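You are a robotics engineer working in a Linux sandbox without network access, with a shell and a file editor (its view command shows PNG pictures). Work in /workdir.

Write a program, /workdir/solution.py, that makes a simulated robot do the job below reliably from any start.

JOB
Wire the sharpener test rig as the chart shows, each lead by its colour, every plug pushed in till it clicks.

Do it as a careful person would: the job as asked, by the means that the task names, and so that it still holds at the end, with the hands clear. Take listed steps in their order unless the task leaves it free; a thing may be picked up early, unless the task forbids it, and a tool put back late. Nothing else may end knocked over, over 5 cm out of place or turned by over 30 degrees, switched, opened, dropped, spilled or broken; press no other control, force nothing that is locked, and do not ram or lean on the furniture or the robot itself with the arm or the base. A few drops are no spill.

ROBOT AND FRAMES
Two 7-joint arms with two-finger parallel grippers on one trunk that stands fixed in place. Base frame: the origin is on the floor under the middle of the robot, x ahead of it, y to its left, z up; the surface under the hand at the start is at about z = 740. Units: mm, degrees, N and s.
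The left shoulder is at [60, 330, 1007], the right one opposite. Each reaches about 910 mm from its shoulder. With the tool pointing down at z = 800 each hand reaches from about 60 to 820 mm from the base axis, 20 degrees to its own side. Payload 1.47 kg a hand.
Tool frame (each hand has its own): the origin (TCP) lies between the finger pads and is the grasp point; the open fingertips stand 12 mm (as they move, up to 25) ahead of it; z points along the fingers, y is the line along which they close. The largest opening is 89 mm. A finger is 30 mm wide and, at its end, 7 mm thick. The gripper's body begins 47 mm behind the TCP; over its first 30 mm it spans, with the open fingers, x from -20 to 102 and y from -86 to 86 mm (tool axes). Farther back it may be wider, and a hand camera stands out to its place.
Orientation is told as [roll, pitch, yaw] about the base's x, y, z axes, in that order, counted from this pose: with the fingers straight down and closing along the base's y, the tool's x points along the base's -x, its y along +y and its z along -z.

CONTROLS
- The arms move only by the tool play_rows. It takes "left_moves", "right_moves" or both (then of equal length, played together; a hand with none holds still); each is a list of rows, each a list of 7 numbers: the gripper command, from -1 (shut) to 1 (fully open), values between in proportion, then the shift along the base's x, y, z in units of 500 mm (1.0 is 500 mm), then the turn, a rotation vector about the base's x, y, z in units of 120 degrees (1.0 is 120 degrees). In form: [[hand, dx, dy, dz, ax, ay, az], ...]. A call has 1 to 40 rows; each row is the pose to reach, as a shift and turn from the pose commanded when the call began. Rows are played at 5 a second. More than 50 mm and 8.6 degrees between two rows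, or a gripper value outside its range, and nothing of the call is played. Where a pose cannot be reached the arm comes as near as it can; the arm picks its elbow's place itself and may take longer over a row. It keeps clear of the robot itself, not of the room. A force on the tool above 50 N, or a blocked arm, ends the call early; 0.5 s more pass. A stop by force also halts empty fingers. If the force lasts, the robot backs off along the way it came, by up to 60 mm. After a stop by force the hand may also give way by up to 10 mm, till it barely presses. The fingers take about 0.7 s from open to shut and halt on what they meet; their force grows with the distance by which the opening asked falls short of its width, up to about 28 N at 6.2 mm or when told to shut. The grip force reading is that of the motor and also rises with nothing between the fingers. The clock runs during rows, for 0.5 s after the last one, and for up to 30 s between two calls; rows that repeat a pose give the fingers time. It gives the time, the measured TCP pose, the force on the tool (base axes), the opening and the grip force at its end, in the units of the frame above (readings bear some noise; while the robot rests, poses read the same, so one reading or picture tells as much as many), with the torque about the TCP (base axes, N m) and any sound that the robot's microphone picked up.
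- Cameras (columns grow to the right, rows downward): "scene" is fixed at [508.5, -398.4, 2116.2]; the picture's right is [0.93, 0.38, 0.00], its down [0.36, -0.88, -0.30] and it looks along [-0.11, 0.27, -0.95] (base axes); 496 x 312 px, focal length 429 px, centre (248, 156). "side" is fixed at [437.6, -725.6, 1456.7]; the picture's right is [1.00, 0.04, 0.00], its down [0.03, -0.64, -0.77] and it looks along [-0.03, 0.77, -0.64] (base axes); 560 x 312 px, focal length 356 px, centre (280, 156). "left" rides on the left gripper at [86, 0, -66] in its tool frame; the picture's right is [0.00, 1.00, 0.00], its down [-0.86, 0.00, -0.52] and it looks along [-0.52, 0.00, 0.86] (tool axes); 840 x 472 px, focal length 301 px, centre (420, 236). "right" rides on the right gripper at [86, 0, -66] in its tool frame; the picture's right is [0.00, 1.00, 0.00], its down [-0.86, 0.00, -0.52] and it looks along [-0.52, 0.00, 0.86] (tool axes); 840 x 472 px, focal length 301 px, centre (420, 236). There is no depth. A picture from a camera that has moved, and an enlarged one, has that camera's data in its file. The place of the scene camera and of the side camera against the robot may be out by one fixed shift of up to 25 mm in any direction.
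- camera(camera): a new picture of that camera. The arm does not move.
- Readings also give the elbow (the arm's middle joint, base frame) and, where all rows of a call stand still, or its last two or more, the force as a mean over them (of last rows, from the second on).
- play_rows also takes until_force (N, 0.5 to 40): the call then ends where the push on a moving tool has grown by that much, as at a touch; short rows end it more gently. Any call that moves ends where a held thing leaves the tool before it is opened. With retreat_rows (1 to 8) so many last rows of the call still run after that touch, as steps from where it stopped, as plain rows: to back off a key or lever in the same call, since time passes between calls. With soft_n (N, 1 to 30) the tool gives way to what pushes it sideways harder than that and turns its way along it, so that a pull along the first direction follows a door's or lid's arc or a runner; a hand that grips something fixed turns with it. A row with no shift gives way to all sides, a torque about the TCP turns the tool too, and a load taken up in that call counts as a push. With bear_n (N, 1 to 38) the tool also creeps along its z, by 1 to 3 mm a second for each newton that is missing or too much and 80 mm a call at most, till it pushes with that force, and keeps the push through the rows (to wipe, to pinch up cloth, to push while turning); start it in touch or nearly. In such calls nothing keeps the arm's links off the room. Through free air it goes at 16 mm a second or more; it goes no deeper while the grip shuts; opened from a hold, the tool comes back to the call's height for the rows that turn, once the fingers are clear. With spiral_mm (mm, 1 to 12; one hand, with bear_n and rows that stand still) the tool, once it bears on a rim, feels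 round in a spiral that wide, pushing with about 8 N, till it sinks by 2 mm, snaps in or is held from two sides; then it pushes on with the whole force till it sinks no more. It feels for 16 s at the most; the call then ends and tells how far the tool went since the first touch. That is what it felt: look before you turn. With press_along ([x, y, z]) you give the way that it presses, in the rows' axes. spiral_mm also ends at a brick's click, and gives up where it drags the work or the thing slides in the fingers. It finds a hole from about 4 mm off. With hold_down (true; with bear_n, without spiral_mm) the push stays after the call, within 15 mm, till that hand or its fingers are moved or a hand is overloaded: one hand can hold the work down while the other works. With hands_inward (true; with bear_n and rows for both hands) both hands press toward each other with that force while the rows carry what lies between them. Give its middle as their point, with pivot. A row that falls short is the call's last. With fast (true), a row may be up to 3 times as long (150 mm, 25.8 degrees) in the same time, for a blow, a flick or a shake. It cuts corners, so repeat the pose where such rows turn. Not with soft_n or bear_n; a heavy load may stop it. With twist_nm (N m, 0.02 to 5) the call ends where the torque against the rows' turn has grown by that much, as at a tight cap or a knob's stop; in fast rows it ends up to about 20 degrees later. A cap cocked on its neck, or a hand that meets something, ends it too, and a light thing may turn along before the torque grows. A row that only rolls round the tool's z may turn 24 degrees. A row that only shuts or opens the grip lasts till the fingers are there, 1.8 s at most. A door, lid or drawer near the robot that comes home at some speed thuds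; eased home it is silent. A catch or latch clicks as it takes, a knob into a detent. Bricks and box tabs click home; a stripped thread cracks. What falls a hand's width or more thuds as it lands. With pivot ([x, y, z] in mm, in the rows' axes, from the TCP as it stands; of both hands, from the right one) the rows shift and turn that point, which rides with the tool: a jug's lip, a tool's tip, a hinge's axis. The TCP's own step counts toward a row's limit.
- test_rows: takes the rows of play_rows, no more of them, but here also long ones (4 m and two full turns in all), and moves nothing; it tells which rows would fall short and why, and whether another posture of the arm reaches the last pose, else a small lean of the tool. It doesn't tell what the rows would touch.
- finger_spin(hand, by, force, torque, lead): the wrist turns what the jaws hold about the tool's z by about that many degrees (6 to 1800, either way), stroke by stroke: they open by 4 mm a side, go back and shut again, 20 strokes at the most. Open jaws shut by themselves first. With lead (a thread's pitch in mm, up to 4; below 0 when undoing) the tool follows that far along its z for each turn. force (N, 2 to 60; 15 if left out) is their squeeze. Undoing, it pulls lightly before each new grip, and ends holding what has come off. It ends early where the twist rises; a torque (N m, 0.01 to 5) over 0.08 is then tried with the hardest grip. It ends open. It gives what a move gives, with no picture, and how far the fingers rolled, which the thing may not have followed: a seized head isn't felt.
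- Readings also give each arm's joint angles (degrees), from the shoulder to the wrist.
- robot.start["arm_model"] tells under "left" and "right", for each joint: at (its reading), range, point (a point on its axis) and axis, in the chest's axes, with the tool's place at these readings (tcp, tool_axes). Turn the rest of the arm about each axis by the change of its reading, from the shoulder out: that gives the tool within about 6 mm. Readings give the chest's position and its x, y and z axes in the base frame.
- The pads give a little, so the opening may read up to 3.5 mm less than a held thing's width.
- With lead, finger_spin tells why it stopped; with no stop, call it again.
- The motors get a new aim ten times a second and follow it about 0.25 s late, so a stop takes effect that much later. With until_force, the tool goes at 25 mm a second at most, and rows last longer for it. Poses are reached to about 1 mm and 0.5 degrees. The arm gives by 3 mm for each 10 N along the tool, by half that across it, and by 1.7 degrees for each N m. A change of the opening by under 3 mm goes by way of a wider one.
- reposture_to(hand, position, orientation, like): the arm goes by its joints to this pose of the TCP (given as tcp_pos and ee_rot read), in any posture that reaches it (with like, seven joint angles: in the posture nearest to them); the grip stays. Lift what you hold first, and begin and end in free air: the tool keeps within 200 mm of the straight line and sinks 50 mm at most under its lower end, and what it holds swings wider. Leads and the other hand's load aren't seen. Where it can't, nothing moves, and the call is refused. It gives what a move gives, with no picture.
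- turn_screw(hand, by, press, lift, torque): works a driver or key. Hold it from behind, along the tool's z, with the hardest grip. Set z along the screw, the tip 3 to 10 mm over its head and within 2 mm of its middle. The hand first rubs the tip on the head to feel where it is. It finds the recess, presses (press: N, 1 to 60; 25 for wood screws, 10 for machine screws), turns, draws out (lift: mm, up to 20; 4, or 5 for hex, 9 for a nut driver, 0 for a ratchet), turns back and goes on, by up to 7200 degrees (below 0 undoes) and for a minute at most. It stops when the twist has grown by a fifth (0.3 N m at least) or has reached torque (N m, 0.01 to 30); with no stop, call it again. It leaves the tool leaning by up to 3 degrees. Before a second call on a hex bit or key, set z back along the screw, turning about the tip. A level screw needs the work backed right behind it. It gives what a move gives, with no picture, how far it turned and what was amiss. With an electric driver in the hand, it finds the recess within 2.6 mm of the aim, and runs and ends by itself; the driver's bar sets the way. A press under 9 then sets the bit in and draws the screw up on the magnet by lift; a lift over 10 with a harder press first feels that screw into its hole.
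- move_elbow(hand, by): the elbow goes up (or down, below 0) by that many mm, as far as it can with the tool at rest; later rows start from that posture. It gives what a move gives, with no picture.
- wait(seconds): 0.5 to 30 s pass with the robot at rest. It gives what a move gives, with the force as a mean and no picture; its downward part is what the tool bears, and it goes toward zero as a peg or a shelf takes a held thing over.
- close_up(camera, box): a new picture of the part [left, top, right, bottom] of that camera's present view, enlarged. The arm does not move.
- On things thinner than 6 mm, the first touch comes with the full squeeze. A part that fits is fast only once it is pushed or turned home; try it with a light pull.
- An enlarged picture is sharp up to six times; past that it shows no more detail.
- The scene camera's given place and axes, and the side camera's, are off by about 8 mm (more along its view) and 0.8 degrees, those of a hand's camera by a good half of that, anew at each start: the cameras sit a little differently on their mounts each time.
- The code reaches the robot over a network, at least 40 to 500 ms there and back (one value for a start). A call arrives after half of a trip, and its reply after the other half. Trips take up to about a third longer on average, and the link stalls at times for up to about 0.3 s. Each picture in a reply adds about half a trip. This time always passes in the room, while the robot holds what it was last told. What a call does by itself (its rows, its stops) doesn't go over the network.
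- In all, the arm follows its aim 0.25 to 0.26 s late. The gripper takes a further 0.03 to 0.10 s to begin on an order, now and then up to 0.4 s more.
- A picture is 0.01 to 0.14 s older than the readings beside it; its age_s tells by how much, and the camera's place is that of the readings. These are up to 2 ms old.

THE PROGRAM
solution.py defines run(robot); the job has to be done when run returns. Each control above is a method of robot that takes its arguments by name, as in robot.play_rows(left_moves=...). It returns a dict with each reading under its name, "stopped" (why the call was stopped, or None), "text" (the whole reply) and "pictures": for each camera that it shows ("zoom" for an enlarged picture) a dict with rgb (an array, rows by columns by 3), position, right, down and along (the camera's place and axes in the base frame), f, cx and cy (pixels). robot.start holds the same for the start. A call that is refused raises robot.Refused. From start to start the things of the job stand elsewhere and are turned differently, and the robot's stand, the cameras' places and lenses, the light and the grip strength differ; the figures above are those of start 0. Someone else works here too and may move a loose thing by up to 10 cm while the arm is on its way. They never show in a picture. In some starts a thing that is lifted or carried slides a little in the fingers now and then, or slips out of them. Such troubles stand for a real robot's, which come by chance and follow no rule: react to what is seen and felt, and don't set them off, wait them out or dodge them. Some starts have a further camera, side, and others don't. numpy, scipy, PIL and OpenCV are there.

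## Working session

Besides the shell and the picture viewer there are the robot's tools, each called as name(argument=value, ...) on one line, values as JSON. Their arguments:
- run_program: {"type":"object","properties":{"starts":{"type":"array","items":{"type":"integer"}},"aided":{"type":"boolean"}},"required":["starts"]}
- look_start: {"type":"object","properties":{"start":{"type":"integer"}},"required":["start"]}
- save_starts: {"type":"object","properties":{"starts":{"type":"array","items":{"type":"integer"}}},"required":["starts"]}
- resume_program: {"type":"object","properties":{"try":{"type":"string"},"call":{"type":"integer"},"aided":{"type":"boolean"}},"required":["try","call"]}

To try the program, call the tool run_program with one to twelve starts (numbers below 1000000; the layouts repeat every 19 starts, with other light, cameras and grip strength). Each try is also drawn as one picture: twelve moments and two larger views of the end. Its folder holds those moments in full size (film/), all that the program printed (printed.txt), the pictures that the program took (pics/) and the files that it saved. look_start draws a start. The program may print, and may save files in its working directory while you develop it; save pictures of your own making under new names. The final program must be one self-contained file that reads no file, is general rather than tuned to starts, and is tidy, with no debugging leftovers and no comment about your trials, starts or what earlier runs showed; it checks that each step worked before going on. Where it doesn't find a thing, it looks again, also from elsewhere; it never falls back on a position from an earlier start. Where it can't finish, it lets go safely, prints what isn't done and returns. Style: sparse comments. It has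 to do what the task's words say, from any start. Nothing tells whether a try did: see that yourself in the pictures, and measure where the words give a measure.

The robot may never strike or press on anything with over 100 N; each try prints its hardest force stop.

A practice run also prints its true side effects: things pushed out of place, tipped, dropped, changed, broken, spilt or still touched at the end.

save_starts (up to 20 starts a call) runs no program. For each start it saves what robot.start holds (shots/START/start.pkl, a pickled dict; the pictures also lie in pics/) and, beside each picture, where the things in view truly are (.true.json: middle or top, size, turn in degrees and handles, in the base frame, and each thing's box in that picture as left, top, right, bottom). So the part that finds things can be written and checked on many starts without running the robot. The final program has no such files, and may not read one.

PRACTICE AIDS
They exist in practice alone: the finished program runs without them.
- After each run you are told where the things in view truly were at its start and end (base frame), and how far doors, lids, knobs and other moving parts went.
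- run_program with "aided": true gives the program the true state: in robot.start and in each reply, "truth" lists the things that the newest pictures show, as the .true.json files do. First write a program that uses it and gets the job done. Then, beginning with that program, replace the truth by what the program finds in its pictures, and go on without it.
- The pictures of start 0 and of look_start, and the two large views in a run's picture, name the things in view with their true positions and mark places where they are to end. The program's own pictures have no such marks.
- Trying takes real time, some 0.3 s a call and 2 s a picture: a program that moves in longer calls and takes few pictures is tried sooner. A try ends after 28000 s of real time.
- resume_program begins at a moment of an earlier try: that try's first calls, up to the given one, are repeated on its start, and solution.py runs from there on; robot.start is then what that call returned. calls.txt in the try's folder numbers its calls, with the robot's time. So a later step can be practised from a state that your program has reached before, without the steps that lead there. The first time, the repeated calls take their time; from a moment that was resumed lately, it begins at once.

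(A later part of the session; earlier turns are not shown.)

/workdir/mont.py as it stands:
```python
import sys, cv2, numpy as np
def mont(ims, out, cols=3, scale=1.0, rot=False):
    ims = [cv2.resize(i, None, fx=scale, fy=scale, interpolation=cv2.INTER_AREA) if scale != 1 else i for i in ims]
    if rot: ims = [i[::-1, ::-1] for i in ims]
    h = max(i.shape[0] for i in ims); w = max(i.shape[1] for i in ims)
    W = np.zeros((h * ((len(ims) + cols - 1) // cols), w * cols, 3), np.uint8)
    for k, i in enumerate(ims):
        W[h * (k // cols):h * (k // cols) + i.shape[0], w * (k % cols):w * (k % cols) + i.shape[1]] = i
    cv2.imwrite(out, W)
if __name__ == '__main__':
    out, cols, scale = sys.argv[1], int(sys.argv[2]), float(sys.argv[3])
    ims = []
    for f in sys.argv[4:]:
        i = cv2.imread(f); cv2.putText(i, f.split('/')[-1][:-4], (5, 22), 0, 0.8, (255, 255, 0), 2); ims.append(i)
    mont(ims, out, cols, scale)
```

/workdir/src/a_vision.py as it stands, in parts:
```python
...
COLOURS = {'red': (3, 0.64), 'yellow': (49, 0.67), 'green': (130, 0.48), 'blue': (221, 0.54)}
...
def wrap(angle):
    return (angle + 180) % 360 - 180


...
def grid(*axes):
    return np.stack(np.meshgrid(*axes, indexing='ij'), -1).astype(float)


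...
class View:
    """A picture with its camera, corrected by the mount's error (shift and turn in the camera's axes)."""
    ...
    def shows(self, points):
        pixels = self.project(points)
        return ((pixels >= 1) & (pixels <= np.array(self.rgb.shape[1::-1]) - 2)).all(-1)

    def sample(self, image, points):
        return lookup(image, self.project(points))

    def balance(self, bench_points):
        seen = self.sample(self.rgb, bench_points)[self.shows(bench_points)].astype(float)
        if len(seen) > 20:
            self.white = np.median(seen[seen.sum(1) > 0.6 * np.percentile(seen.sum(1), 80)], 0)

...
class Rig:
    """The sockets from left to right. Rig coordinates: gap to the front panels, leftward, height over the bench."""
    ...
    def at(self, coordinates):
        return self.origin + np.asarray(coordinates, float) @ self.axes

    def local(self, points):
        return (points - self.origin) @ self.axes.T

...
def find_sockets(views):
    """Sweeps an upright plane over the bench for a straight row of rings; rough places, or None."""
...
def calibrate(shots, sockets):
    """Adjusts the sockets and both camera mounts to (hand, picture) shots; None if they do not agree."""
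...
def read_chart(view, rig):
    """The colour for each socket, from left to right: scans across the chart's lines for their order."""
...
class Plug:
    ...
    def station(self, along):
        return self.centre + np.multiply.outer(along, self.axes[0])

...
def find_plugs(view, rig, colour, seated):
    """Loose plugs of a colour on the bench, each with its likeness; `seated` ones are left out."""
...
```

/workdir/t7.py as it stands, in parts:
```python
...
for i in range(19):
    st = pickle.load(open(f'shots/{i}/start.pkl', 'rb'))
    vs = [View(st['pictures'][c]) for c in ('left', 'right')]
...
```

View /workdir/v/a.png

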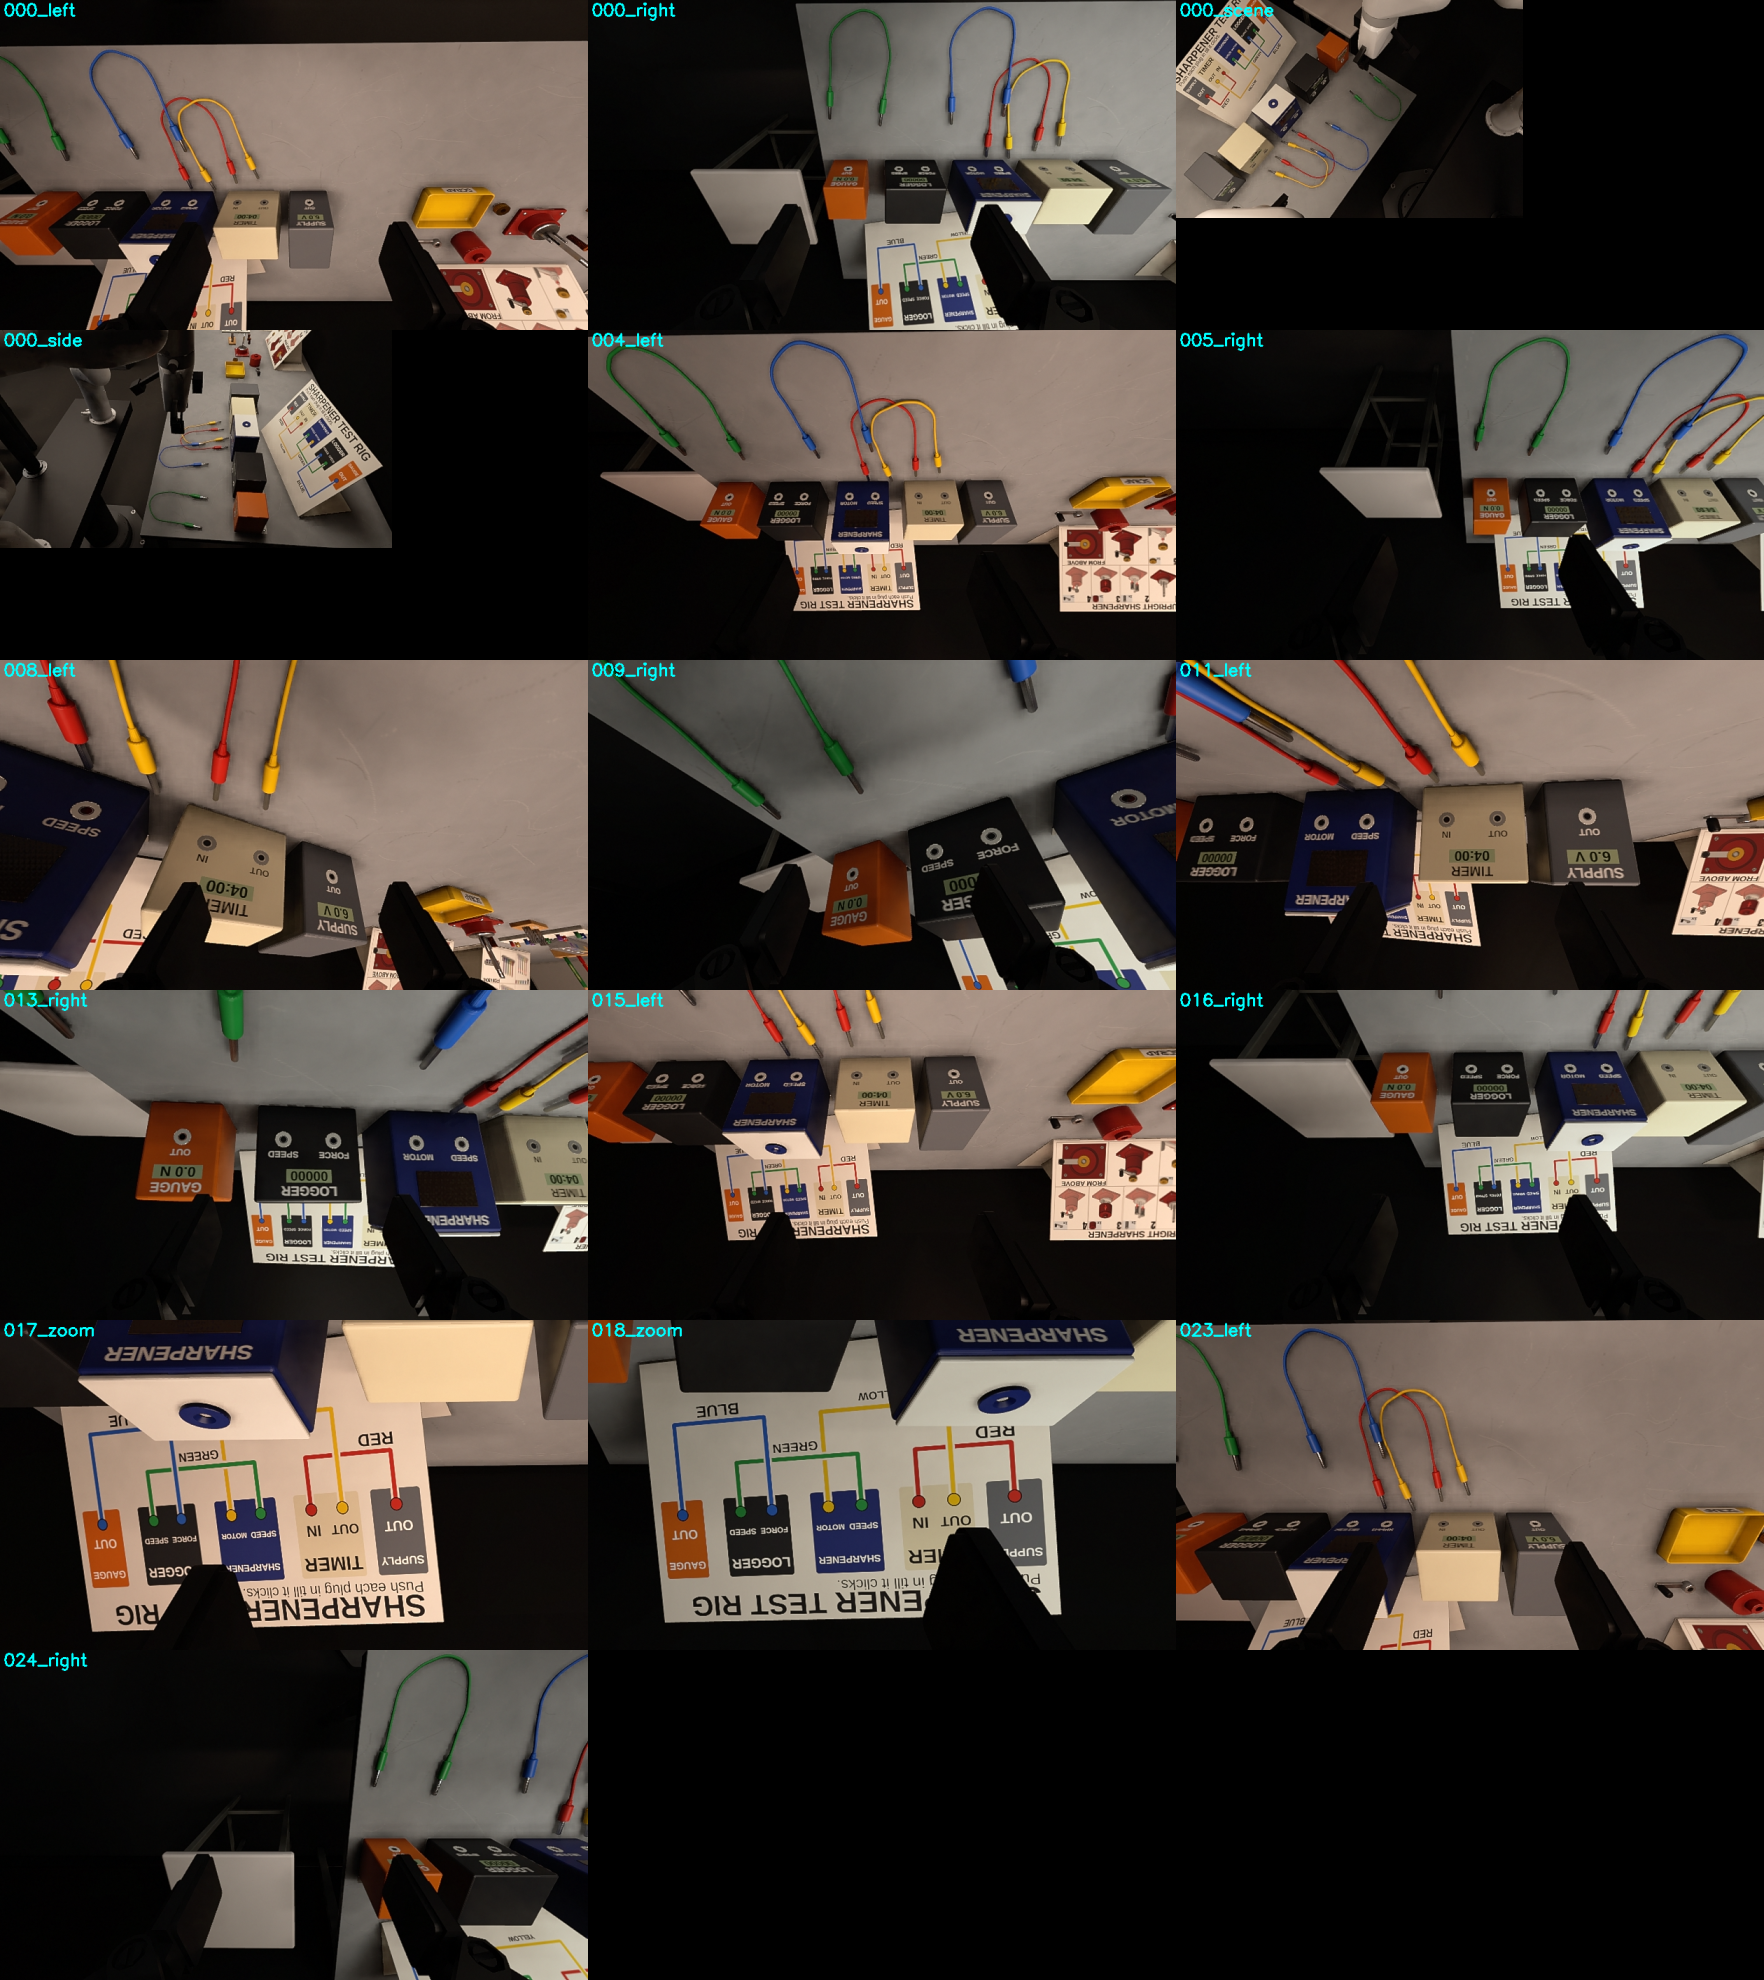

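```bash
cd /workdir && cat > t8.py <<'EOF'
import sys, pickle, json, time
sys.path.insert(0, 'src')
from a_vision import *
np.set_printoptions(precision=1, suppress=True, linewidth=170)
for n in (1, 16, 18):
    start, log = pickle.load(open(f'runs/008_start{n}/log.pkl','rb'))
    shots = [(kw['camera'], r['pictures'][kw['camera']]) for name, kw, r, t in log if name == 'camera']
    zooms = [(kw['camera'], r['pictures']['zoom']) for name, kw, r, t in log if name == 'close_up']
    t = time.time(); s = find_sockets([View(p) for h, p in shots[:2]]); print(time.time() - t)
    t = time.time(); rig, mounts = calibrate(shots[:8], s); print(rig.sockets.T, mounts, time.time() - t)
    pickle.dump((rig.sockets, mounts), open(f'cal{n}.pkl', 'wb'))
    bench = rig.at(grid(np.arange(40, 280, 15), np.arange(-300, 350, 15), [0])[:, :, 0])
    white = {}
    for h, p in shots[:2]:
        v = View(p, mounts[h]); v.balance(bench); white[h] = v.white
    for h, p in zooms:
        t = time.time(); print(read_chart(View(p, mounts[h], white[h]), rig), time.time() - t)
    truth = [t for t in json.load(open(f'shots/{n}/pics/000_scene.true.json'))['things'] if 'plug' in t['name']]
    for h, p in shots[:2] + shots[8:] + [(h, start['pictures'][h]) for h in ('left', 'right')]:
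        v = View(p, mounts[h]); v.balance(bench); t0 = time.time()
        print(h, v.eye)
        for c in COLOURS:
            for score, plug in find_plugs(v, rig, c, []):
                tr = min((t for t in truth if t['name'].startswith(c)), key=lambda t: np.linalg.norm(plug.station(9) - t['centre']))
                print('   ', c, round(score, 2), rig.local(plug.centre), round(plug.yaw, 1), 'err', plug.station(9) - tr['centre'], round(wrap(plug.yaw - tr['yaw'] - 90), 1))
        print(time.time() - t0)
EOF
python3 t8.py
```

```text
0.794853687286377
[[ 574.   574.1  574.1  574.1  574.   574.1  574.   574.1]
 [ 238.8  138.9   79.   -20.8  -80.8 -185.7 -245.6 -360.6]
 [ 785.4  785.3  785.3  785.4  785.4  785.5  785.5  785.6]] {'left': array([-3.9, -0.1, -6.9,  0.1,  0.4, -0.3]), 'right': array([ 1.6,  0.7, -0.2,  0.1,  0.1,  0.6])} 1.0781257152557373
('red', 'yellow', 'red', 'green', 'yellow', 'blue', 'green', 'blue') 0.4050278663635254
('red', 'yellow', 'red', 'green', 'yellow', 'blue', 'green', 'blue') 0.38620471954345703
left [ 247.   195.6 1041.7]
    red 0.98 [  1.8 -77.7   7. ] 18.7 err [-0.2 -2.4  0.5] -3.3
    red 0.97 [42.5 25.4  7. ] 20.1 err [-1.  -1.1  0.4] -1.9
    yellow 0.98 [ 83.7 123.8   7. ] 11.9 err [-1.9 -1.   0.5] -0.1
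    yellow 0.98 [105.9 231.3   7. ] 12.1 err [-1.1 -0.4  0.4] 0.1
    blue 0.98 [ 134.6 -136.1    7. ] 9.1 err [-0.7 -1.3  0.5] -0.9
    blue 0.98 [154.9 -27.9   7. ] 9.1 err [-0.9 -1.   0.4] -0.9
0.5434739589691162
right [ 253.2 -198.1 1039.4]
    red 0.95 [  0.9 -76.2   7. ] 21.2 err [ 0.6 -0.6  0.4] -0.8
    red 0.97 [41.4 26.   7. ] 21.0 err [ 0.  -0.3  0.4] -1.0
    yellow 0.98 [105.3 232.    7. ] 13.0 err [-0.5  0.4  0.4] 1.0
    yellow 0.98 [ 82.7 124.2   7. ] 12.9 err [-0.9 -0.4  0.4] 0.9
    green 0.99 [ 157.7 -321.9    7. ] -26.6 err [-0.5 -0.5  0.4] 0.4
    green 0.99 [ 108.5 -223.2    7. ] -26.1 err [-0.3  0.2  0.4] 0.9
    blue 0.98 [154.  -26.8   7. ] 11.0 err [-0.1  0.3  0.4] 1.0
    blue 0.99 [ 134.4 -135.1    7. ] 11.1 err [-0.4 -0.   0.4] 1.1
0.628176212310791
left [ 317.7  140.5 1073.7]
    red 0.97 [  1.9 -77.6   7. ] 19.8 err [-0.4 -2.2  0.5] -2.2
    red 0.98 [42.6 25.2  7. ] 20.9 err [-1.1 -1.2  0.5] -1.1
    yellow 0.92 [ 82.6 123.6   7. ] 12.4 err [-0.8 -1.   0.4] 0.4
    yellow 0.69 [ 93.1 233.6   7. ] -168.3 err [-5.8 -1.8  0.4] 179.7
0.41771960258483887
right [ 322.7 -181.5 1071.8]
    red 0.97 [  1.5 -76.4   7. ] 21.4 err [-0.1 -0.7  0.4] -0.6
    red 0.98 [42.2 25.8  7. ] 21.4 err [-0.7 -0.6  0.4] -0.6
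    yellow 0.91 [ 82.5 124.1   7. ] -167.2 err [-18.2  -4.5   0.4] -179.2
0.3052637577056885
left [ 286.7  102.9 1231.6]
    red 0.97 [  2.  -77.2   7. ] 20.8 err [-0.5 -1.6  0.4] -1.2
    red 0.98 [42.7 25.4  7. ] 21.2 err [-1.3 -1.   0.4] -0.8
    yellow 0.99 [ 83.1 123.8   7. ] 12.2 err [-1.3 -0.9  0.4] 0.2
    yellow 0.99 [106.1 231.4   7. ] 12.4 err [-1.3 -0.3  0.4] 0.4
    green 0.99 [ 158.  -322.2    7. ] -27.1 err [-0.9 -0.9  0.4] -0.1
    green 0.99 [ 108.9 -223.5    7. ] -27.0 err [-0.8 -0.2  0.4] -0.0
    blue 0.99 [ 134.8 -135.8    7. ] 9.7 err [-0.9 -0.9  0.4] -0.3
    blue 0.99 [155.3 -27.8   7. ] 9.4 err [-1.3 -0.9  0.4] -0.6
0.5926880836486816
right [ 286.7 -272.8 1162.3]
    red 0.96 [  0.6 -75.8   7. ] 21.9 err [ 0.9 -0.1  0.4] -0.1
    red 0.98 [41.8 25.8  7. ] 21.5 err [-0.4 -0.5  0.4] -0.5
    yellow 0.98 [106.  231.7   7. ] 13.0 err [-1.2  0.1  0.4] 1.0
    yellow 0.98 [ 82.7 124.    7. ] 13.1 err [-0.9 -0.6  0.4] 1.1
    green 0.99 [ 157.9 -321.4    7. ] -26.2 err [-0.8 -0.   0.4] 0.8
    green 0.99 [ 108.3 -223.     7. ] -25.6 err [-0.1  0.5  0.4] 1.4
    blue 0.99 [154.5 -27.    7. ] 10.7 err [-0.6  0.1  0.4] 0.7
    blue 0.99 [ 134.7 -135.1    7. ] 11.3 err [-0.8  0.   0.4] 1.3
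0.5730340480804443
0.7022202014923096
[[ 675.1  675.   675.1  675.1  675.2  675.2  675.2  675.1]
 [ 439.   339.   279.   179.1  119.1   14.   -46.  -160.9]
 [ 784.2  784.2  784.1  784.2  784.2  784.2  784.2  784.3]] {'left': array([-0. , -6.1,  5.7, -0.3, -0.5,  0.3]), 'right': array([-4.5,  1.7,  0.6, -0.3, -0.5,  0.1])} 1.1894793510437012
('red', 'yellow', 'red', 'green', 'yellow', 'blue', 'green', 'blue') 0.3897838592529297
('red', 'yellow', 'red', 'green', 'yellow', 'blue', 'green', 'blue') 0.37967467308044434
left [ 253.9  200.2 1029.5]
    red 0.97 [52.7 12.7  7. ] 8.4 err [ 0.3 -0.7 -0.8] 0.4
    red 0.97 [ 68.4 121.6   7. ] 8.5 err [-0.4 -0.8 -0.8] 0.5
    yellow 0.96 [47.8 60.7  7. ] 17.3 err [-0.1 -1.4 -0.8] 0.3
    yellow 0.96 [ 80.2 165.7   7. ] 16.9 err [-0.5 -1.4 -0.8] -0.1
    green 0.98 [ 145.9 -337.1    7. ] -9.8 err [ 0.1 -2.3 -0.8] -1.8
    green 0.98 [ 130.2 -227.9    7. ] -9.1 err [ 0.9 -2.1 -0.8] -1.1
    blue 0.98 [133.7 -83.9   7. ] 9.2 err [ 0.3 -1.2 -0.8] 0.2
    blue 0.99 [151.1  24.2   7. ] 8.6 err [-0.1 -1.2 -0.8] -0.4
0.6274492740631104
right [ 254.3 -204.5 1039. ]
    red 0.98 [ 67.7 122.2   7. ] 8.7 err [ 0.3 -0.1 -0.8] 0.7
    red 0.97 [51.8 13.4  7. ] 9.3 err [ 1.2  0.1 -0.8] 1.3
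    yellow 0.96 [ 79.3 166.2   7. ] 16.7 err [ 0.4 -1.  -0.8] -0.3
    yellow 0.93 [46.3 61.4  7. ] 16.9 err [ 1.4 -0.7 -0.8] -0.1
    yellow 0.67 [186.4  44.3   7. ] -35.0 err [-139.9  -25.6   -0.8] -52.0
    green 0.99 [ 130.1 -226.6    7. ] -6.3 err [ 1.  -0.4 -0.8] 1.7
    green 0.99 [ 146.1 -335.9    7. ] -7.1 err [ 0.1 -0.7 -0.8] 0.9
    blue 0.99 [150.4  26.2   7. ] 9.8 err [ 0.6  1.  -0.8] 0.8
    blue 0.98 [133.2 -83.    7. ] 10.3 err [ 0.8 -0.2 -0.8] 1.3
0.6681244373321533
left [ 477.  330. 1103.]
    red 0.99 [54.  12.4  7. ] 7.8 err [-1.  -1.1 -0.8] -0.2
    red 0.99 [ 68.9 121.4   7. ] 8.0 err [-0.9 -1.1 -0.8] 0.0
    yellow 0.99 [48.  60.7  7. ] 16.6 err [-0.3 -1.5 -0.8] -0.4
    yellow 0.99 [ 80.6 165.7   7. ] 17.0 err [-0.9 -1.4 -0.8] 0.0
    green 0.98 [ 131.8 -227.9    7. ] -9.3 err [-0.8 -2.1 -0.8] -1.3
    blue 0.99 [134.8 -84.1   7. ] 8.4 err [-0.7 -1.5 -0.8] -0.6
    blue 0.98 [152.1  24.    7. ] 8.1 err [-1.1 -1.4 -0.8] -0.9
0.6053481101989746
right [ 482.8 -334.3 1110.5]
    red 0.99 [52.8 13.   7. ] 8.9 err [ 0.2 -0.4 -0.8] 0.9
    green 0.98 [ 130.8 -226.4    7. ] -6.2 err [ 0.3 -0.1 -0.8] 1.8
    green 0.98 [ 146.7 -335.4    7. ] -6.3 err [-0.5 -0.1 -0.8] 1.7
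    blue 0.98 [134.  -83.2   7. ] 9.5 err [ 0.  -0.5 -0.8] 0.5
0.3750572204589844
left [ 359.7  409.6 1140.7]
    red 0.99 [53.7 12.2  7. ] 7.8 err [-0.7 -1.3 -0.8] -0.2
    red 0.99 [ 68.7 121.2   7. ] 7.9 err [-0.7 -1.3 -0.8] -0.1
    yellow 0.98 [48.1 60.5  7. ] 16.5 err [-0.4 -1.7 -0.8] -0.5
    yellow 0.98 [ 80.6 165.5   7. ] 16.9 err [-0.9 -1.7 -0.8] -0.1
    green 0.99 [ 131.4 -228.1    7. ] -9.9 err [-0.3 -2.4 -0.8] -1.9
    green 0.73 [ 145.9 -333.9    7. ] 146.2 err [-16.2   7.4  -0.8] 154.2
    blue 0.99 [134.6 -84.4   7. ] 8.1 err [-0.5 -1.9 -0.8] -0.9
    blue 0.99 [151.7  23.5   7. ] 7.9 err [-0.7 -2.  -0.8] -1.1
0.626657247543335
right [ 419.   -79.7 1187.8]
    red 0.99 [ 68.4 121.9   7. ] 9.0 err [-0.4 -0.5 -0.8] 1.0
    red 0.99 [52.9 12.9  7. ] 8.9 err [ 0.1 -0.4 -0.8] 0.9
    yellow 0.98 [ 80.  166.1   7. ] 17.2 err [-0.3 -1.  -0.8] 0.2
    yellow 0.98 [47.2 60.8  7. ] 17.3 err [ 0.5 -1.2 -0.8] 0.3
    green 0.99 [ 146.8 -336.     7. ] -8.1 err [-0.7 -1.1 -0.8] -0.1
    green 0.99 [ 131.2 -227.2    7. ] -7.9 err [-0.1 -1.1 -0.8] 0.1
    blue 0.98 [151.7  25.1   7. ] 9.2 err [-0.7 -0.2 -0.8] 0.2
    blue 0.99 [134.3 -83.4   7. ] 10.1 err [-0.3 -0.6 -0.8] 1.1
0.5832672119140625
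0.692258358001709
[[ 525.3  525.2  525.   524.8  524.6  524.4  524.4  524.2]
 [ 389.8  289.7  229.7  129.8   69.7  -35.3  -95.2 -210.1]
 [ 784.7  784.6  784.6  784.6  784.6  784.7  784.6  784.6]] {'left': array([ 1.9, -1.2, -4.1, -0.3,  0.3, -0.4]), 'right': array([-2.5, -2. , -3.2, -0.2,  0.2, -0.3])} 0.9507508277893066
('red', 'yellow', 'red', 'green', 'yellow', 'blue', 'green', 'blue') 0.3874232769012451
('red', 'yellow', 'red', 'green', 'yellow', 'blue', 'green', 'blue') 0.38103747367858887
left [ 248.4  202.1 1038.2]
    red 0.99 [73.2 13.2  7. ] -0.2 err [-0.4  0.3 -0.4] -0.2
    red 0.99 [ 72.7 123.1   7. ] 0.1 err [ 0.3  0.3 -0.4] 0.1
    yellow 0.98 [121.1 190.1   7. ] 26.6 err [ 0.1  0.3 -0.4] 0.6
    green 0.92 [ 141.3 -203.9    7. ] -29.0 err [-0.1  0.  -0.4] 0.0
    blue 0.68 [151.1 -61.8   7. ] -161.0 err [-8.  -2.4 -0.4] 180.0
0.5505437850952148
right [ 248.4 -202.2 1038.4]
    red 0.94 [ 72.6 123.6   7. ] -0.3 err [ 0.4  0.7 -0.4] -0.3
    red 0.98 [72.8 13.5  7. ] -0.1 err [ 0.   0.6 -0.4] -0.1
    green 0.94 [ 141.4 -203.5    7. ] -27.9 err [-0.1  0.5 -0.4] 1.1
    blue 0.75 [150.1 -61.    7. ] -160.1 err [-6.9 -1.7 -0.4] -179.1
0.38936352729797363
left [ 333.3  331.5 1113.5]
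    red 0.99 [73.6 13.7  7. ] -0.8 err [-0.9  0.8 -0.4] -0.8
    red 0.99 [ 73.2 123.5   7. ] -0.9 err [-0.2  0.6 -0.4] -0.9
    yellow 0.99 [121.8 190.3   7. ] 26.3 err [-0.6  0.6 -0.4] 0.3
    yellow 0.98 [170.4 288.9   7. ] 26.9 err [-0.1  0.3 -0.4] 0.9
    green 0.99 [ 141.8 -203.     7. ] -28.9 err [-0.6  1.  -0.4] 0.1
    blue 0.99 [161.3 -64.4   7. ] 18.8 err [-1.2  0.8 -0.4] -0.2
    blue 0.98 [197.5  39.1   7. ] 19.8 err [-1.2  0.5 -0.4] -0.2
0.6024951934814453
right [ 332.4 -332.6 1112. ]
    red 0.98 [72.5 14.1  7. ] 0.1 err [ 0.3  1.3 -0.4] 0.1
    green 0.99 [ 141.7 -202.6    7. ] -27.9 err [-0.4  1.5 -0.4] 1.1
    green 0.99 [ 194.4 -299.4    7. ] -28.0 err [-1.3  1.8 -0.4] 1.0
    blue 0.99 [160.  -63.9   7. ] 19.2 err [ 0.1  1.4 -0.4] 0.2
    blue 0.74 [195.   37.4   7. ] 7.5 err [ 1.7 -3.1 -0.4] -12.5
0.4360816478729248
left [ 196.   663.  1163.9]
    red 0.99 [74.5 13.1  7. ] -0.9 err [-1.8  0.2 -0.4] -0.9
    red 0.99 [ 74.1 123.1   7. ] -1.2 err [-1.2  0.1 -0.4] -1.2
    yellow 0.98 [122.6 190.    7. ] 25.9 err [-1.4  0.2 -0.4] -0.1
    yellow 0.98 [171.5 288.4   7. ] 26.0 err [-1.1 -0.3 -0.4] -0.0
    blue 0.98 [198.   38.5   7. ] 20.1 err [-1.8 -0.  -0.4] 0.1
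0.433610200881958
right [ 367.8  -70.2 1225.1]
    red 0.99 [ 72.9 123.7   7. ] 0.4 err [ 0.1  0.9 -0.4] 0.4
    red 0.99 [73.2 13.5  7. ] 0.4 err [-0.4  0.7 -0.4] 0.4
    yellow 0.98 [170.2 288.8   7. ] 26.9 err [ 0.2  0.2 -0.4] 0.9
    yellow 0.98 [121.2 190.3   7. ] 27.1 err [-0.1  0.7 -0.4] 1.1
    green 0.93 [ 194.3 -300.     7. ] -28.6 err [-1.2  1.1 -0.4] 0.4
    green 0.99 [ 141.6 -203.5    7. ] -28.6 err [-0.4  0.4 -0.4] 0.4
    blue 0.92 [196.2  39.6   7. ] 18.5 err [ 0.2  0.8 -0.4] -1.5
    blue 0.99 [160.5 -64.6   7. ] 19.3 err [-0.4  0.7 -0.4] 0.3
0.5742983818054199
```

```bash
cd /workdir && cat > t9.py <<'EOF'
import sys, pickle, json, time
sys.path.insert(0, 'src')
from a_vision import *
from mont import mont
ims = []
for i in range(19):
    st = pickle.load(open(f'shots/{i}/start.pkl', 'rb'))
    vs = [View(st['pictures'][c]) for c in ('left', 'right')]
    s = find_sockets(vs)
    if s is None: print(i, None); continue
    rig = Rig(s)
    pts = rig.at(grid(np.arange(-60, 340, 1.0), np.arange(450, -420, -1.0), [5])[:, :, 0])
    v = max(vs, key=lambda v: v.shows(pts).mean() - abs(v.eye[1] - rig.origin[1]) / 3000)
    im = v.sample(v.rgb, pts)[..., ::-1].copy()
    im = np.clip(im * (170 / np.median(im[100:300][im[100:300].sum(-1) > 60])), 0, 255).astype(np.uint8)
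    cv2.putText(im, f'{i} x={rig.origin[0]:.0f} y={rig.origin[1]:.0f}', (5, 390), 0, 0.9, (255, 0, 255), 2)
    ims.append(im)
mont(ims[:10], 'v/a.png', 2, 0.9); mont(ims[10:], 'v/b.png', 2, 0.9)
EOF
python3 t9.py
```

```text
(no output)
```

View /workdir/v/a.png

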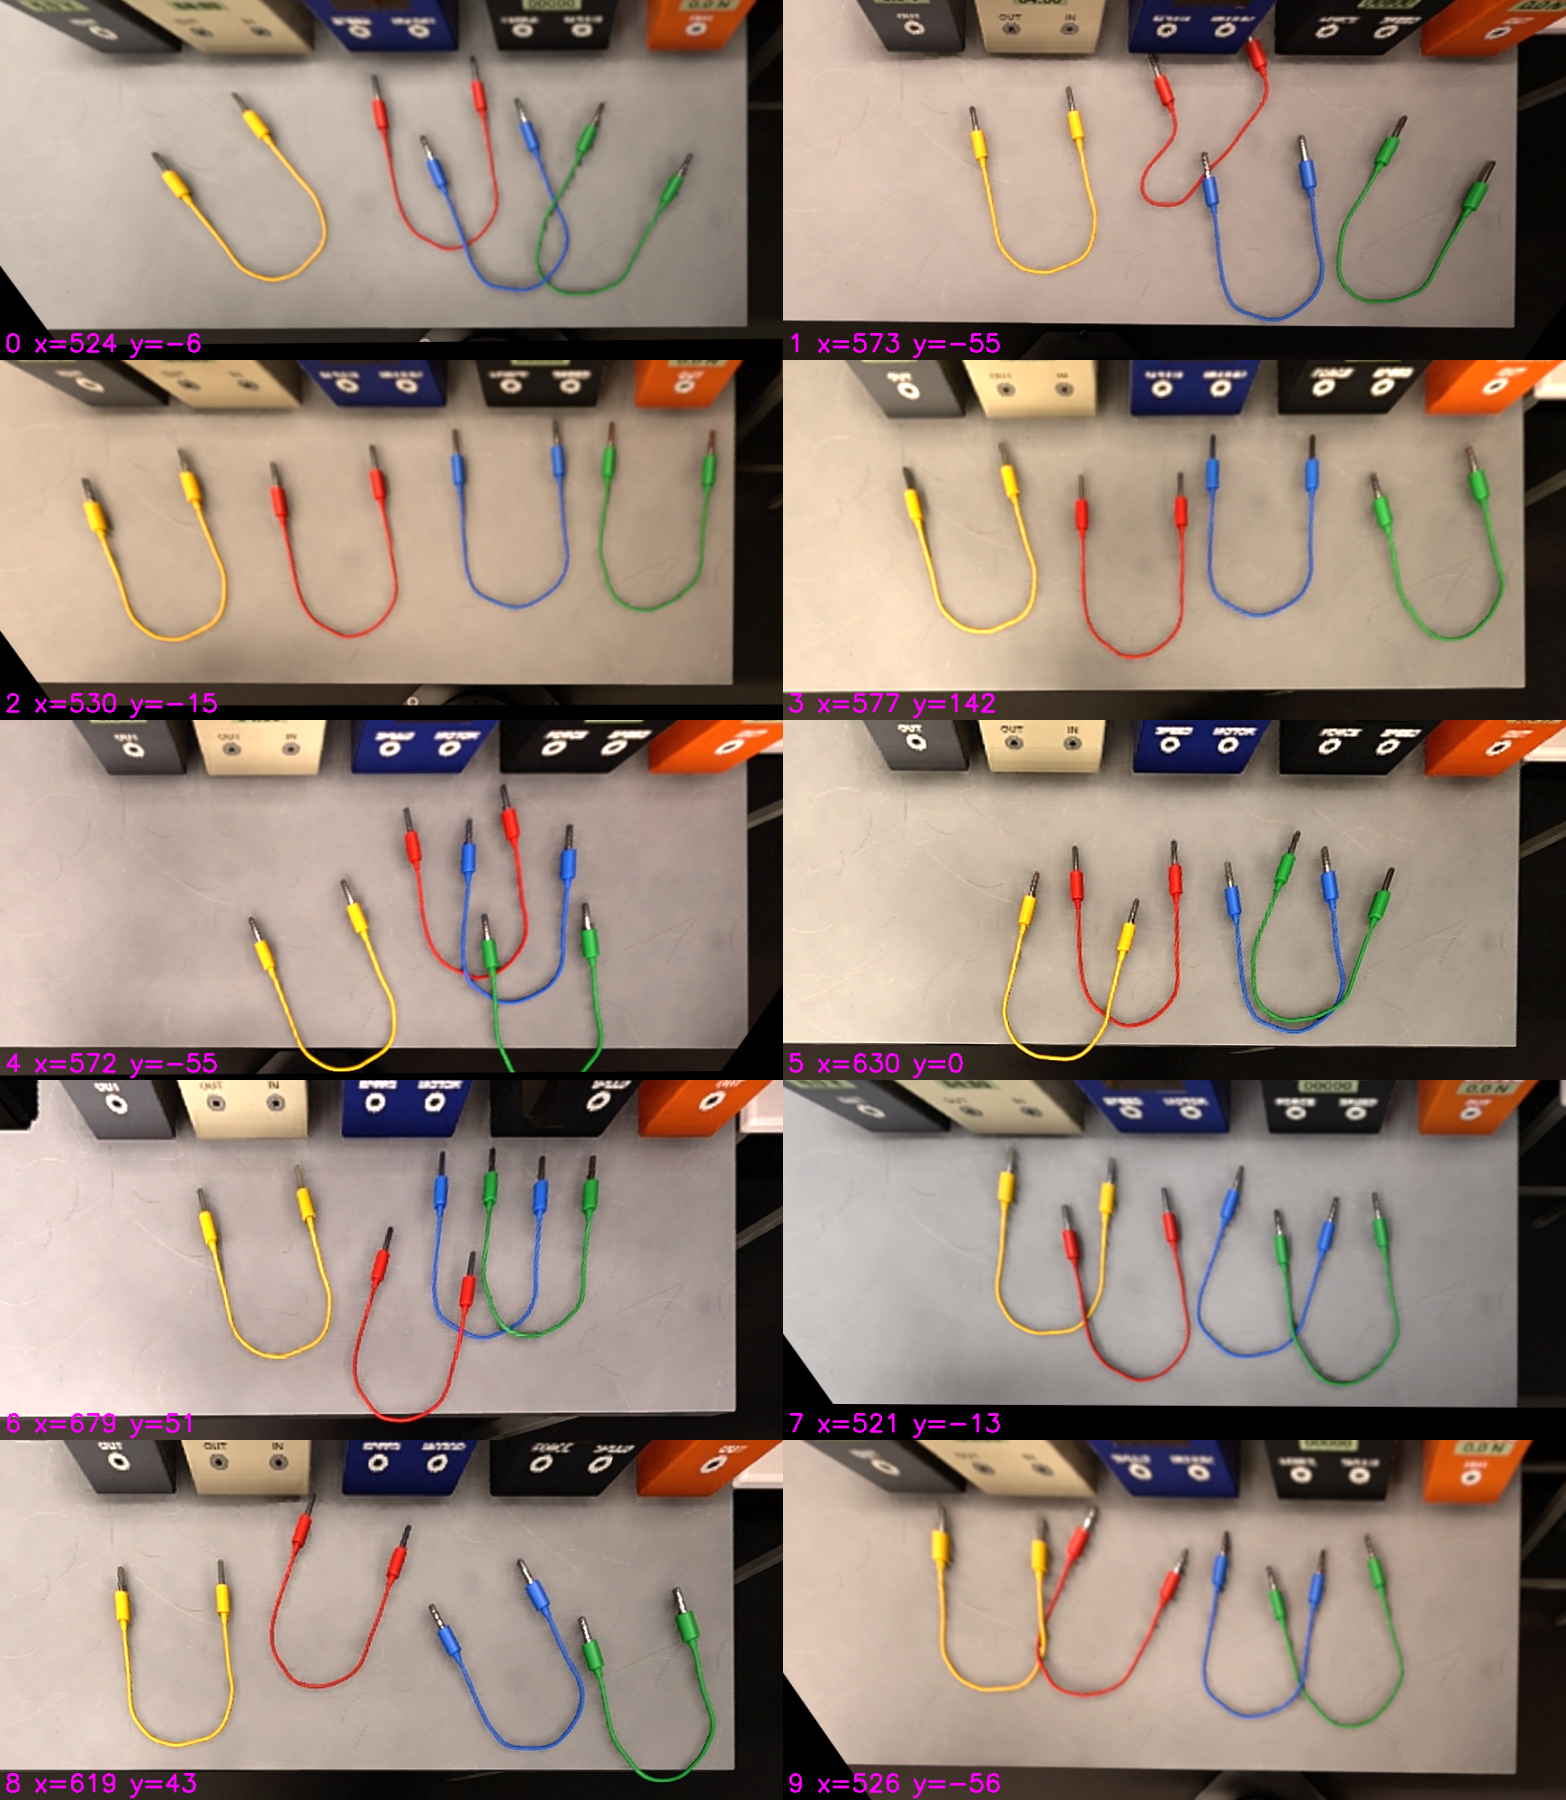

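View /workdir/v/b.png

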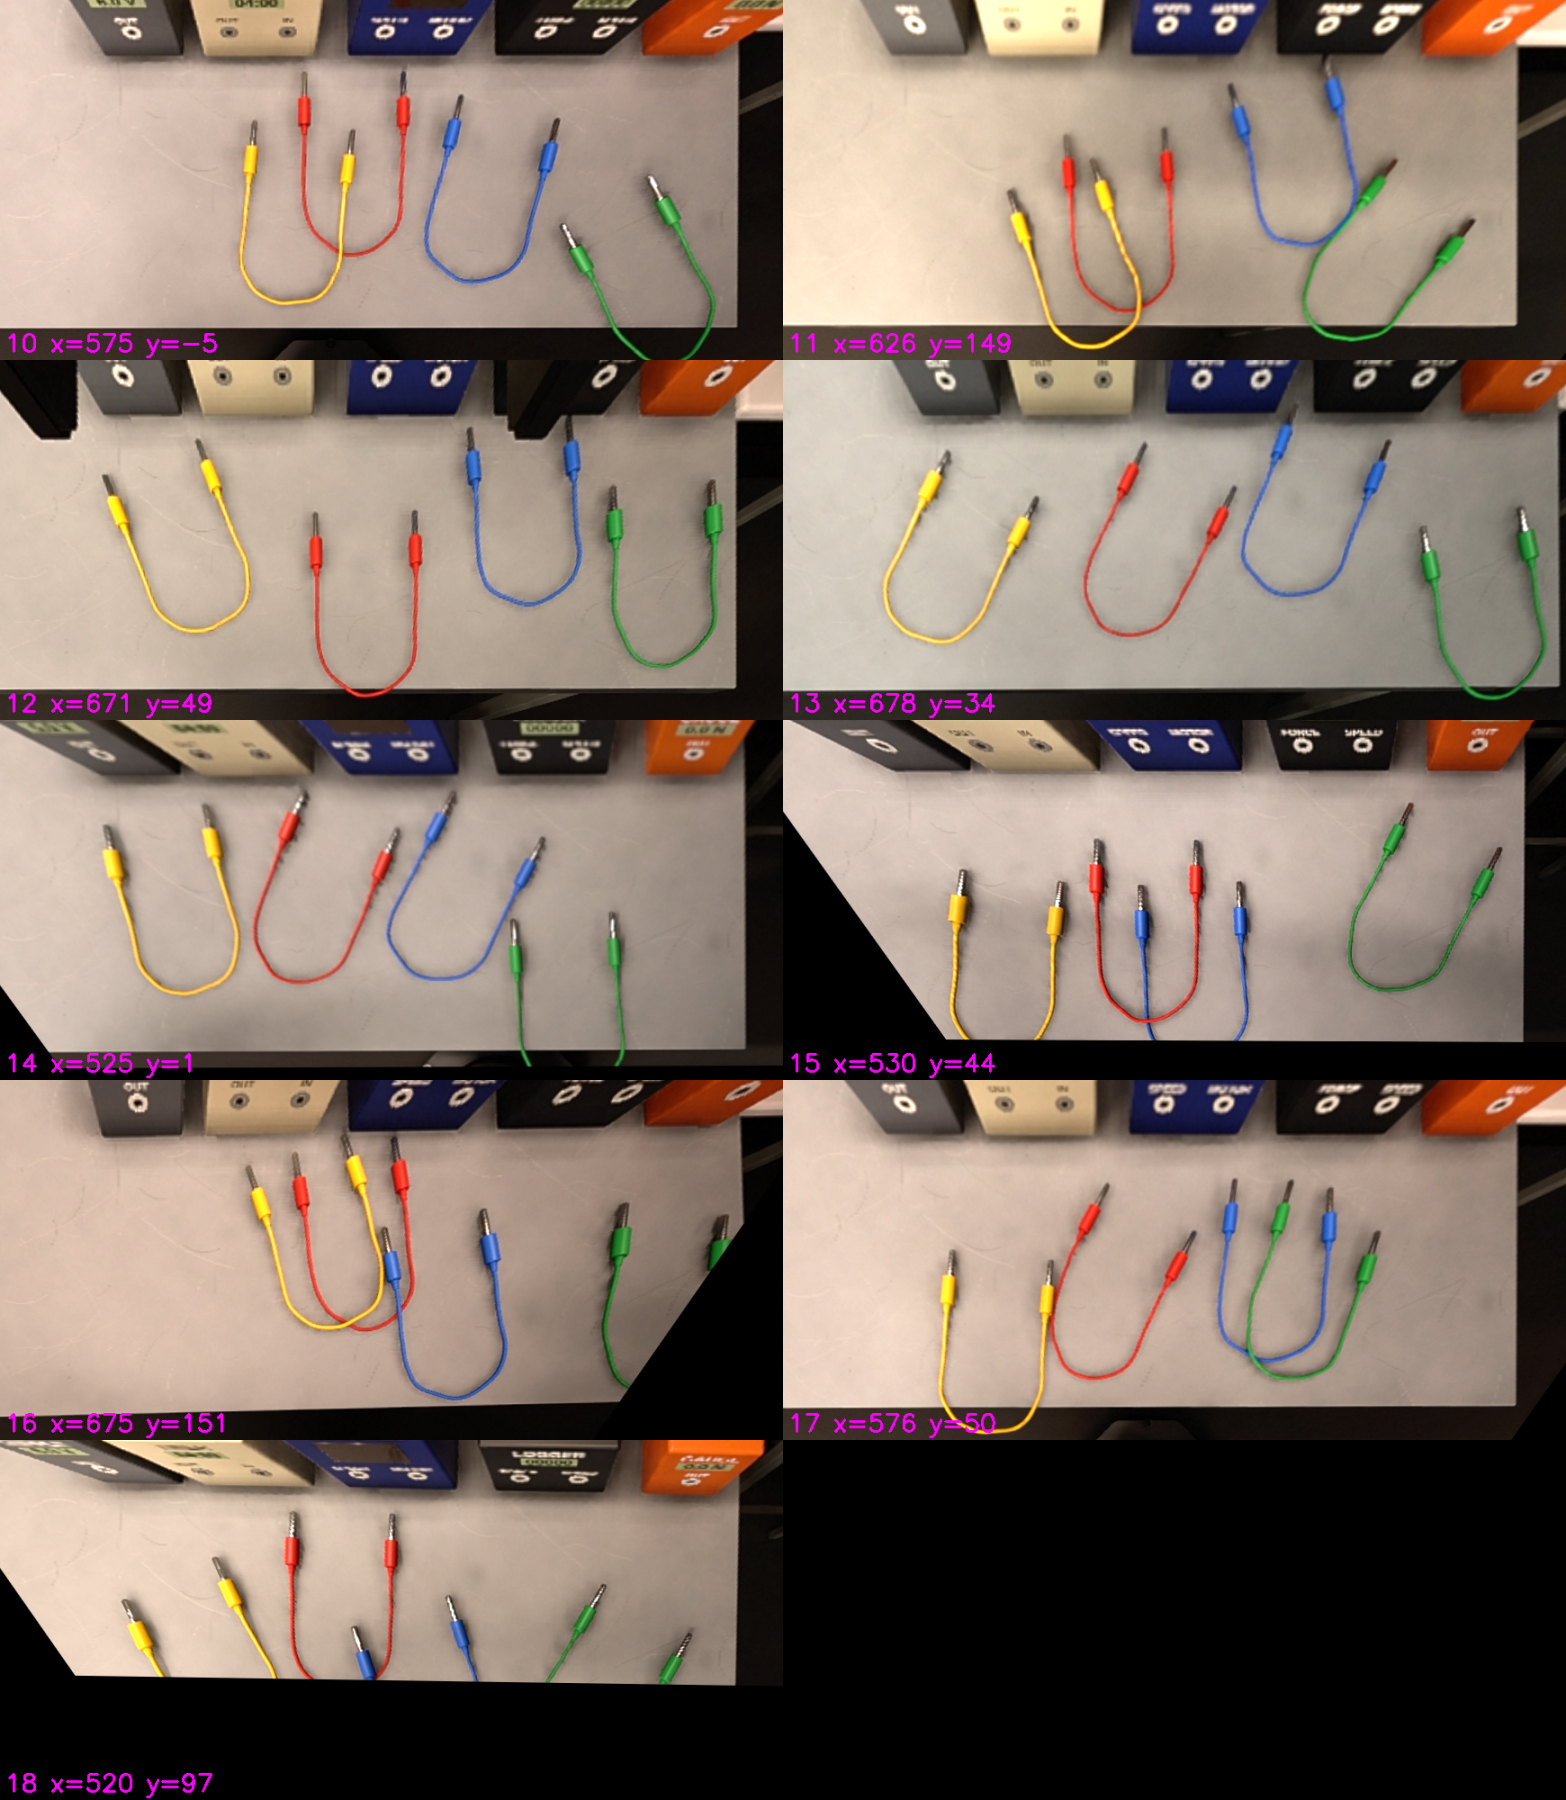

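```bash
cd /workdir && cat runs/007_start0/calls.txt | head -70; cat runs/007_start0/pics/008_zoom.json; cat exp5.py; python3 mont.py v/a.png 2 1 runs/007_start0/pics/008_zoom.png runs/007_start0/pics/011_zoom.png runs/007_start0/pics/044_zoom.png runs/006_start0/pics/026_zoom.png
```

```text
1 2.6 s reposture_to
2 2.9 s test_rows
3 3.1 s test_rows
4 6.5 s play_rows
5 8.8 s play_rows
6 10.8 s play_rows
7 11.1 s close_up
8 12.8 s play_rows
9 13.0 s close_up
10 14.8 s play_rows
11 17.1 s play_rows
12 19.3 s play_rows
13 20.6 s play_rows
14 23.0 s play_rows
15 25.2 s play_rows
16 26.5 s play_rows
17 28.9 s play_rows
18 31.1 s play_rows
19 32.4 s play_rows
20 34.6 s play_rows
21 36.7 s play_rows
22 38.5 s play_rows
23 40.7 s play_rows
24 42.9 s play_rows
25 44.4 s play_rows
26 46.7 s play_rows
27 48.9 s play_rows
28 50.4 s play_rows
29 52.8 s play_rows
30 55.0 s play_rows
31 56.4 s play_rows
32 58.7 s play_rows
33 60.9 s play_rows
34 61.1 s close_up
35 62.8 s play_rows
36 65.2 s play_rows
37 67.4 s play_rows
38 67.7 s close_up
39 69.4 s play_rows
40 71.7 s play_rows
41 73.9 s play_rows
42 74.2 s close_up
{"position": [351.2, 5.2, 818.5], "right": [-0.1756, 0.9844, -0.0003], "down": [0.7398, 0.1322, 0.6599], "along": [0.6496, 0.1156, -0.7514], "f": 1015.9, "cx": 420.0, "cy": -47.2, "age_s": 0.035}def show(r, n, tag=''):
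    print(tag, r['time_s'], r[n + '_tcp_pos'], r[n + '_ee_rot'], 'F', r[n + '_wrist_force'], 'w', r[n + '_grip_width'], (r['stopped'] or '')[:18],
          {k: v for k, v in r.items() if not k.startswith(('left_', 'right_', 'chest', 'left joints', 'right joints', 'stopped')) and k not in ('text', 'pictures', 'time_s', 'stopped', 'truth')})
def run(robot):
    import time
    A = Arm(robot, 'right')
    r = robot.reposture_to(hand='left', position=[300, 560, 1120], orientation=[0, 0, 90], like=[-40, -20, 0, 110, 0, 90, -130]); show(r, 'left'); print(r['left_joint angles'])
    r = robot.test_rows(right_moves=[[1, 0.2, 0.2, -0.7, 0, 0, 0], [1, 0.2, 0.2, -0.7, 0, 0, 0.8]]); print(r)
    r = robot.test_rows(right_moves=[[1, 0.2, 0.2, -0.7, 0, 0, 0]]); print(r)
    a = np.radians(10); u = np.array([np.cos(a), np.sin(a), 0])
    c = np.array([464, 25, 747.0])
    p = c + u * (5 - 4 - 19.1); p[2] = 768.2
    A.go(p + [0, 0, 30], [0, -10, 10], width=24, hold=2)
    show(A.go(p, step=5, hold=2, until_force=4), 'right')
    show(A.go(p, width=0, hold=4), 'right')
    robot.close_up(camera='right', box=[350, 250, 490, 390])
    x0 = 524.6 - 53.1; z0 = 785 + 21.2
    A.go([450, 30, z0], [0, -10, 0], hold=2)
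    robot.close_up(camera='right', box=[350, 250, 490, 390])
    for dy, dz, tilt in [(0, 0, 0), (1.5, 0, 0), (2.5, 0, 0), (3.5, 0, 0), (0, 1.5, 0), (0, 2.5, 0), (0, -2.5, 0), (0, 0, 4), (0, 0, -4), (0, 0, 8)]:
        t = np.radians(tilt)
        tip = np.array([524.6, 30 + dy, 785 + dz]); off = np.array([53.1 * np.cos(t) + 21.2 * np.sin(t), 0, 53.1 * np.sin(t) - 21.2 * np.cos(t)])
        A.go(tip - off - [6, 0, 0], [0, -10 - tilt, 0], step=10, hold=2)
        show(A.go(tip - off + [20, 0, 0], step=5, hold=2, until_force=22), 'right', (dy, dz, tilt))
        show(A.go(A.p - [28, 0, 0], step=5, hold=1), 'right', '   back')
        if tilt: robot.close_up(camera='right', box=[350, 250, 490, 390])
```

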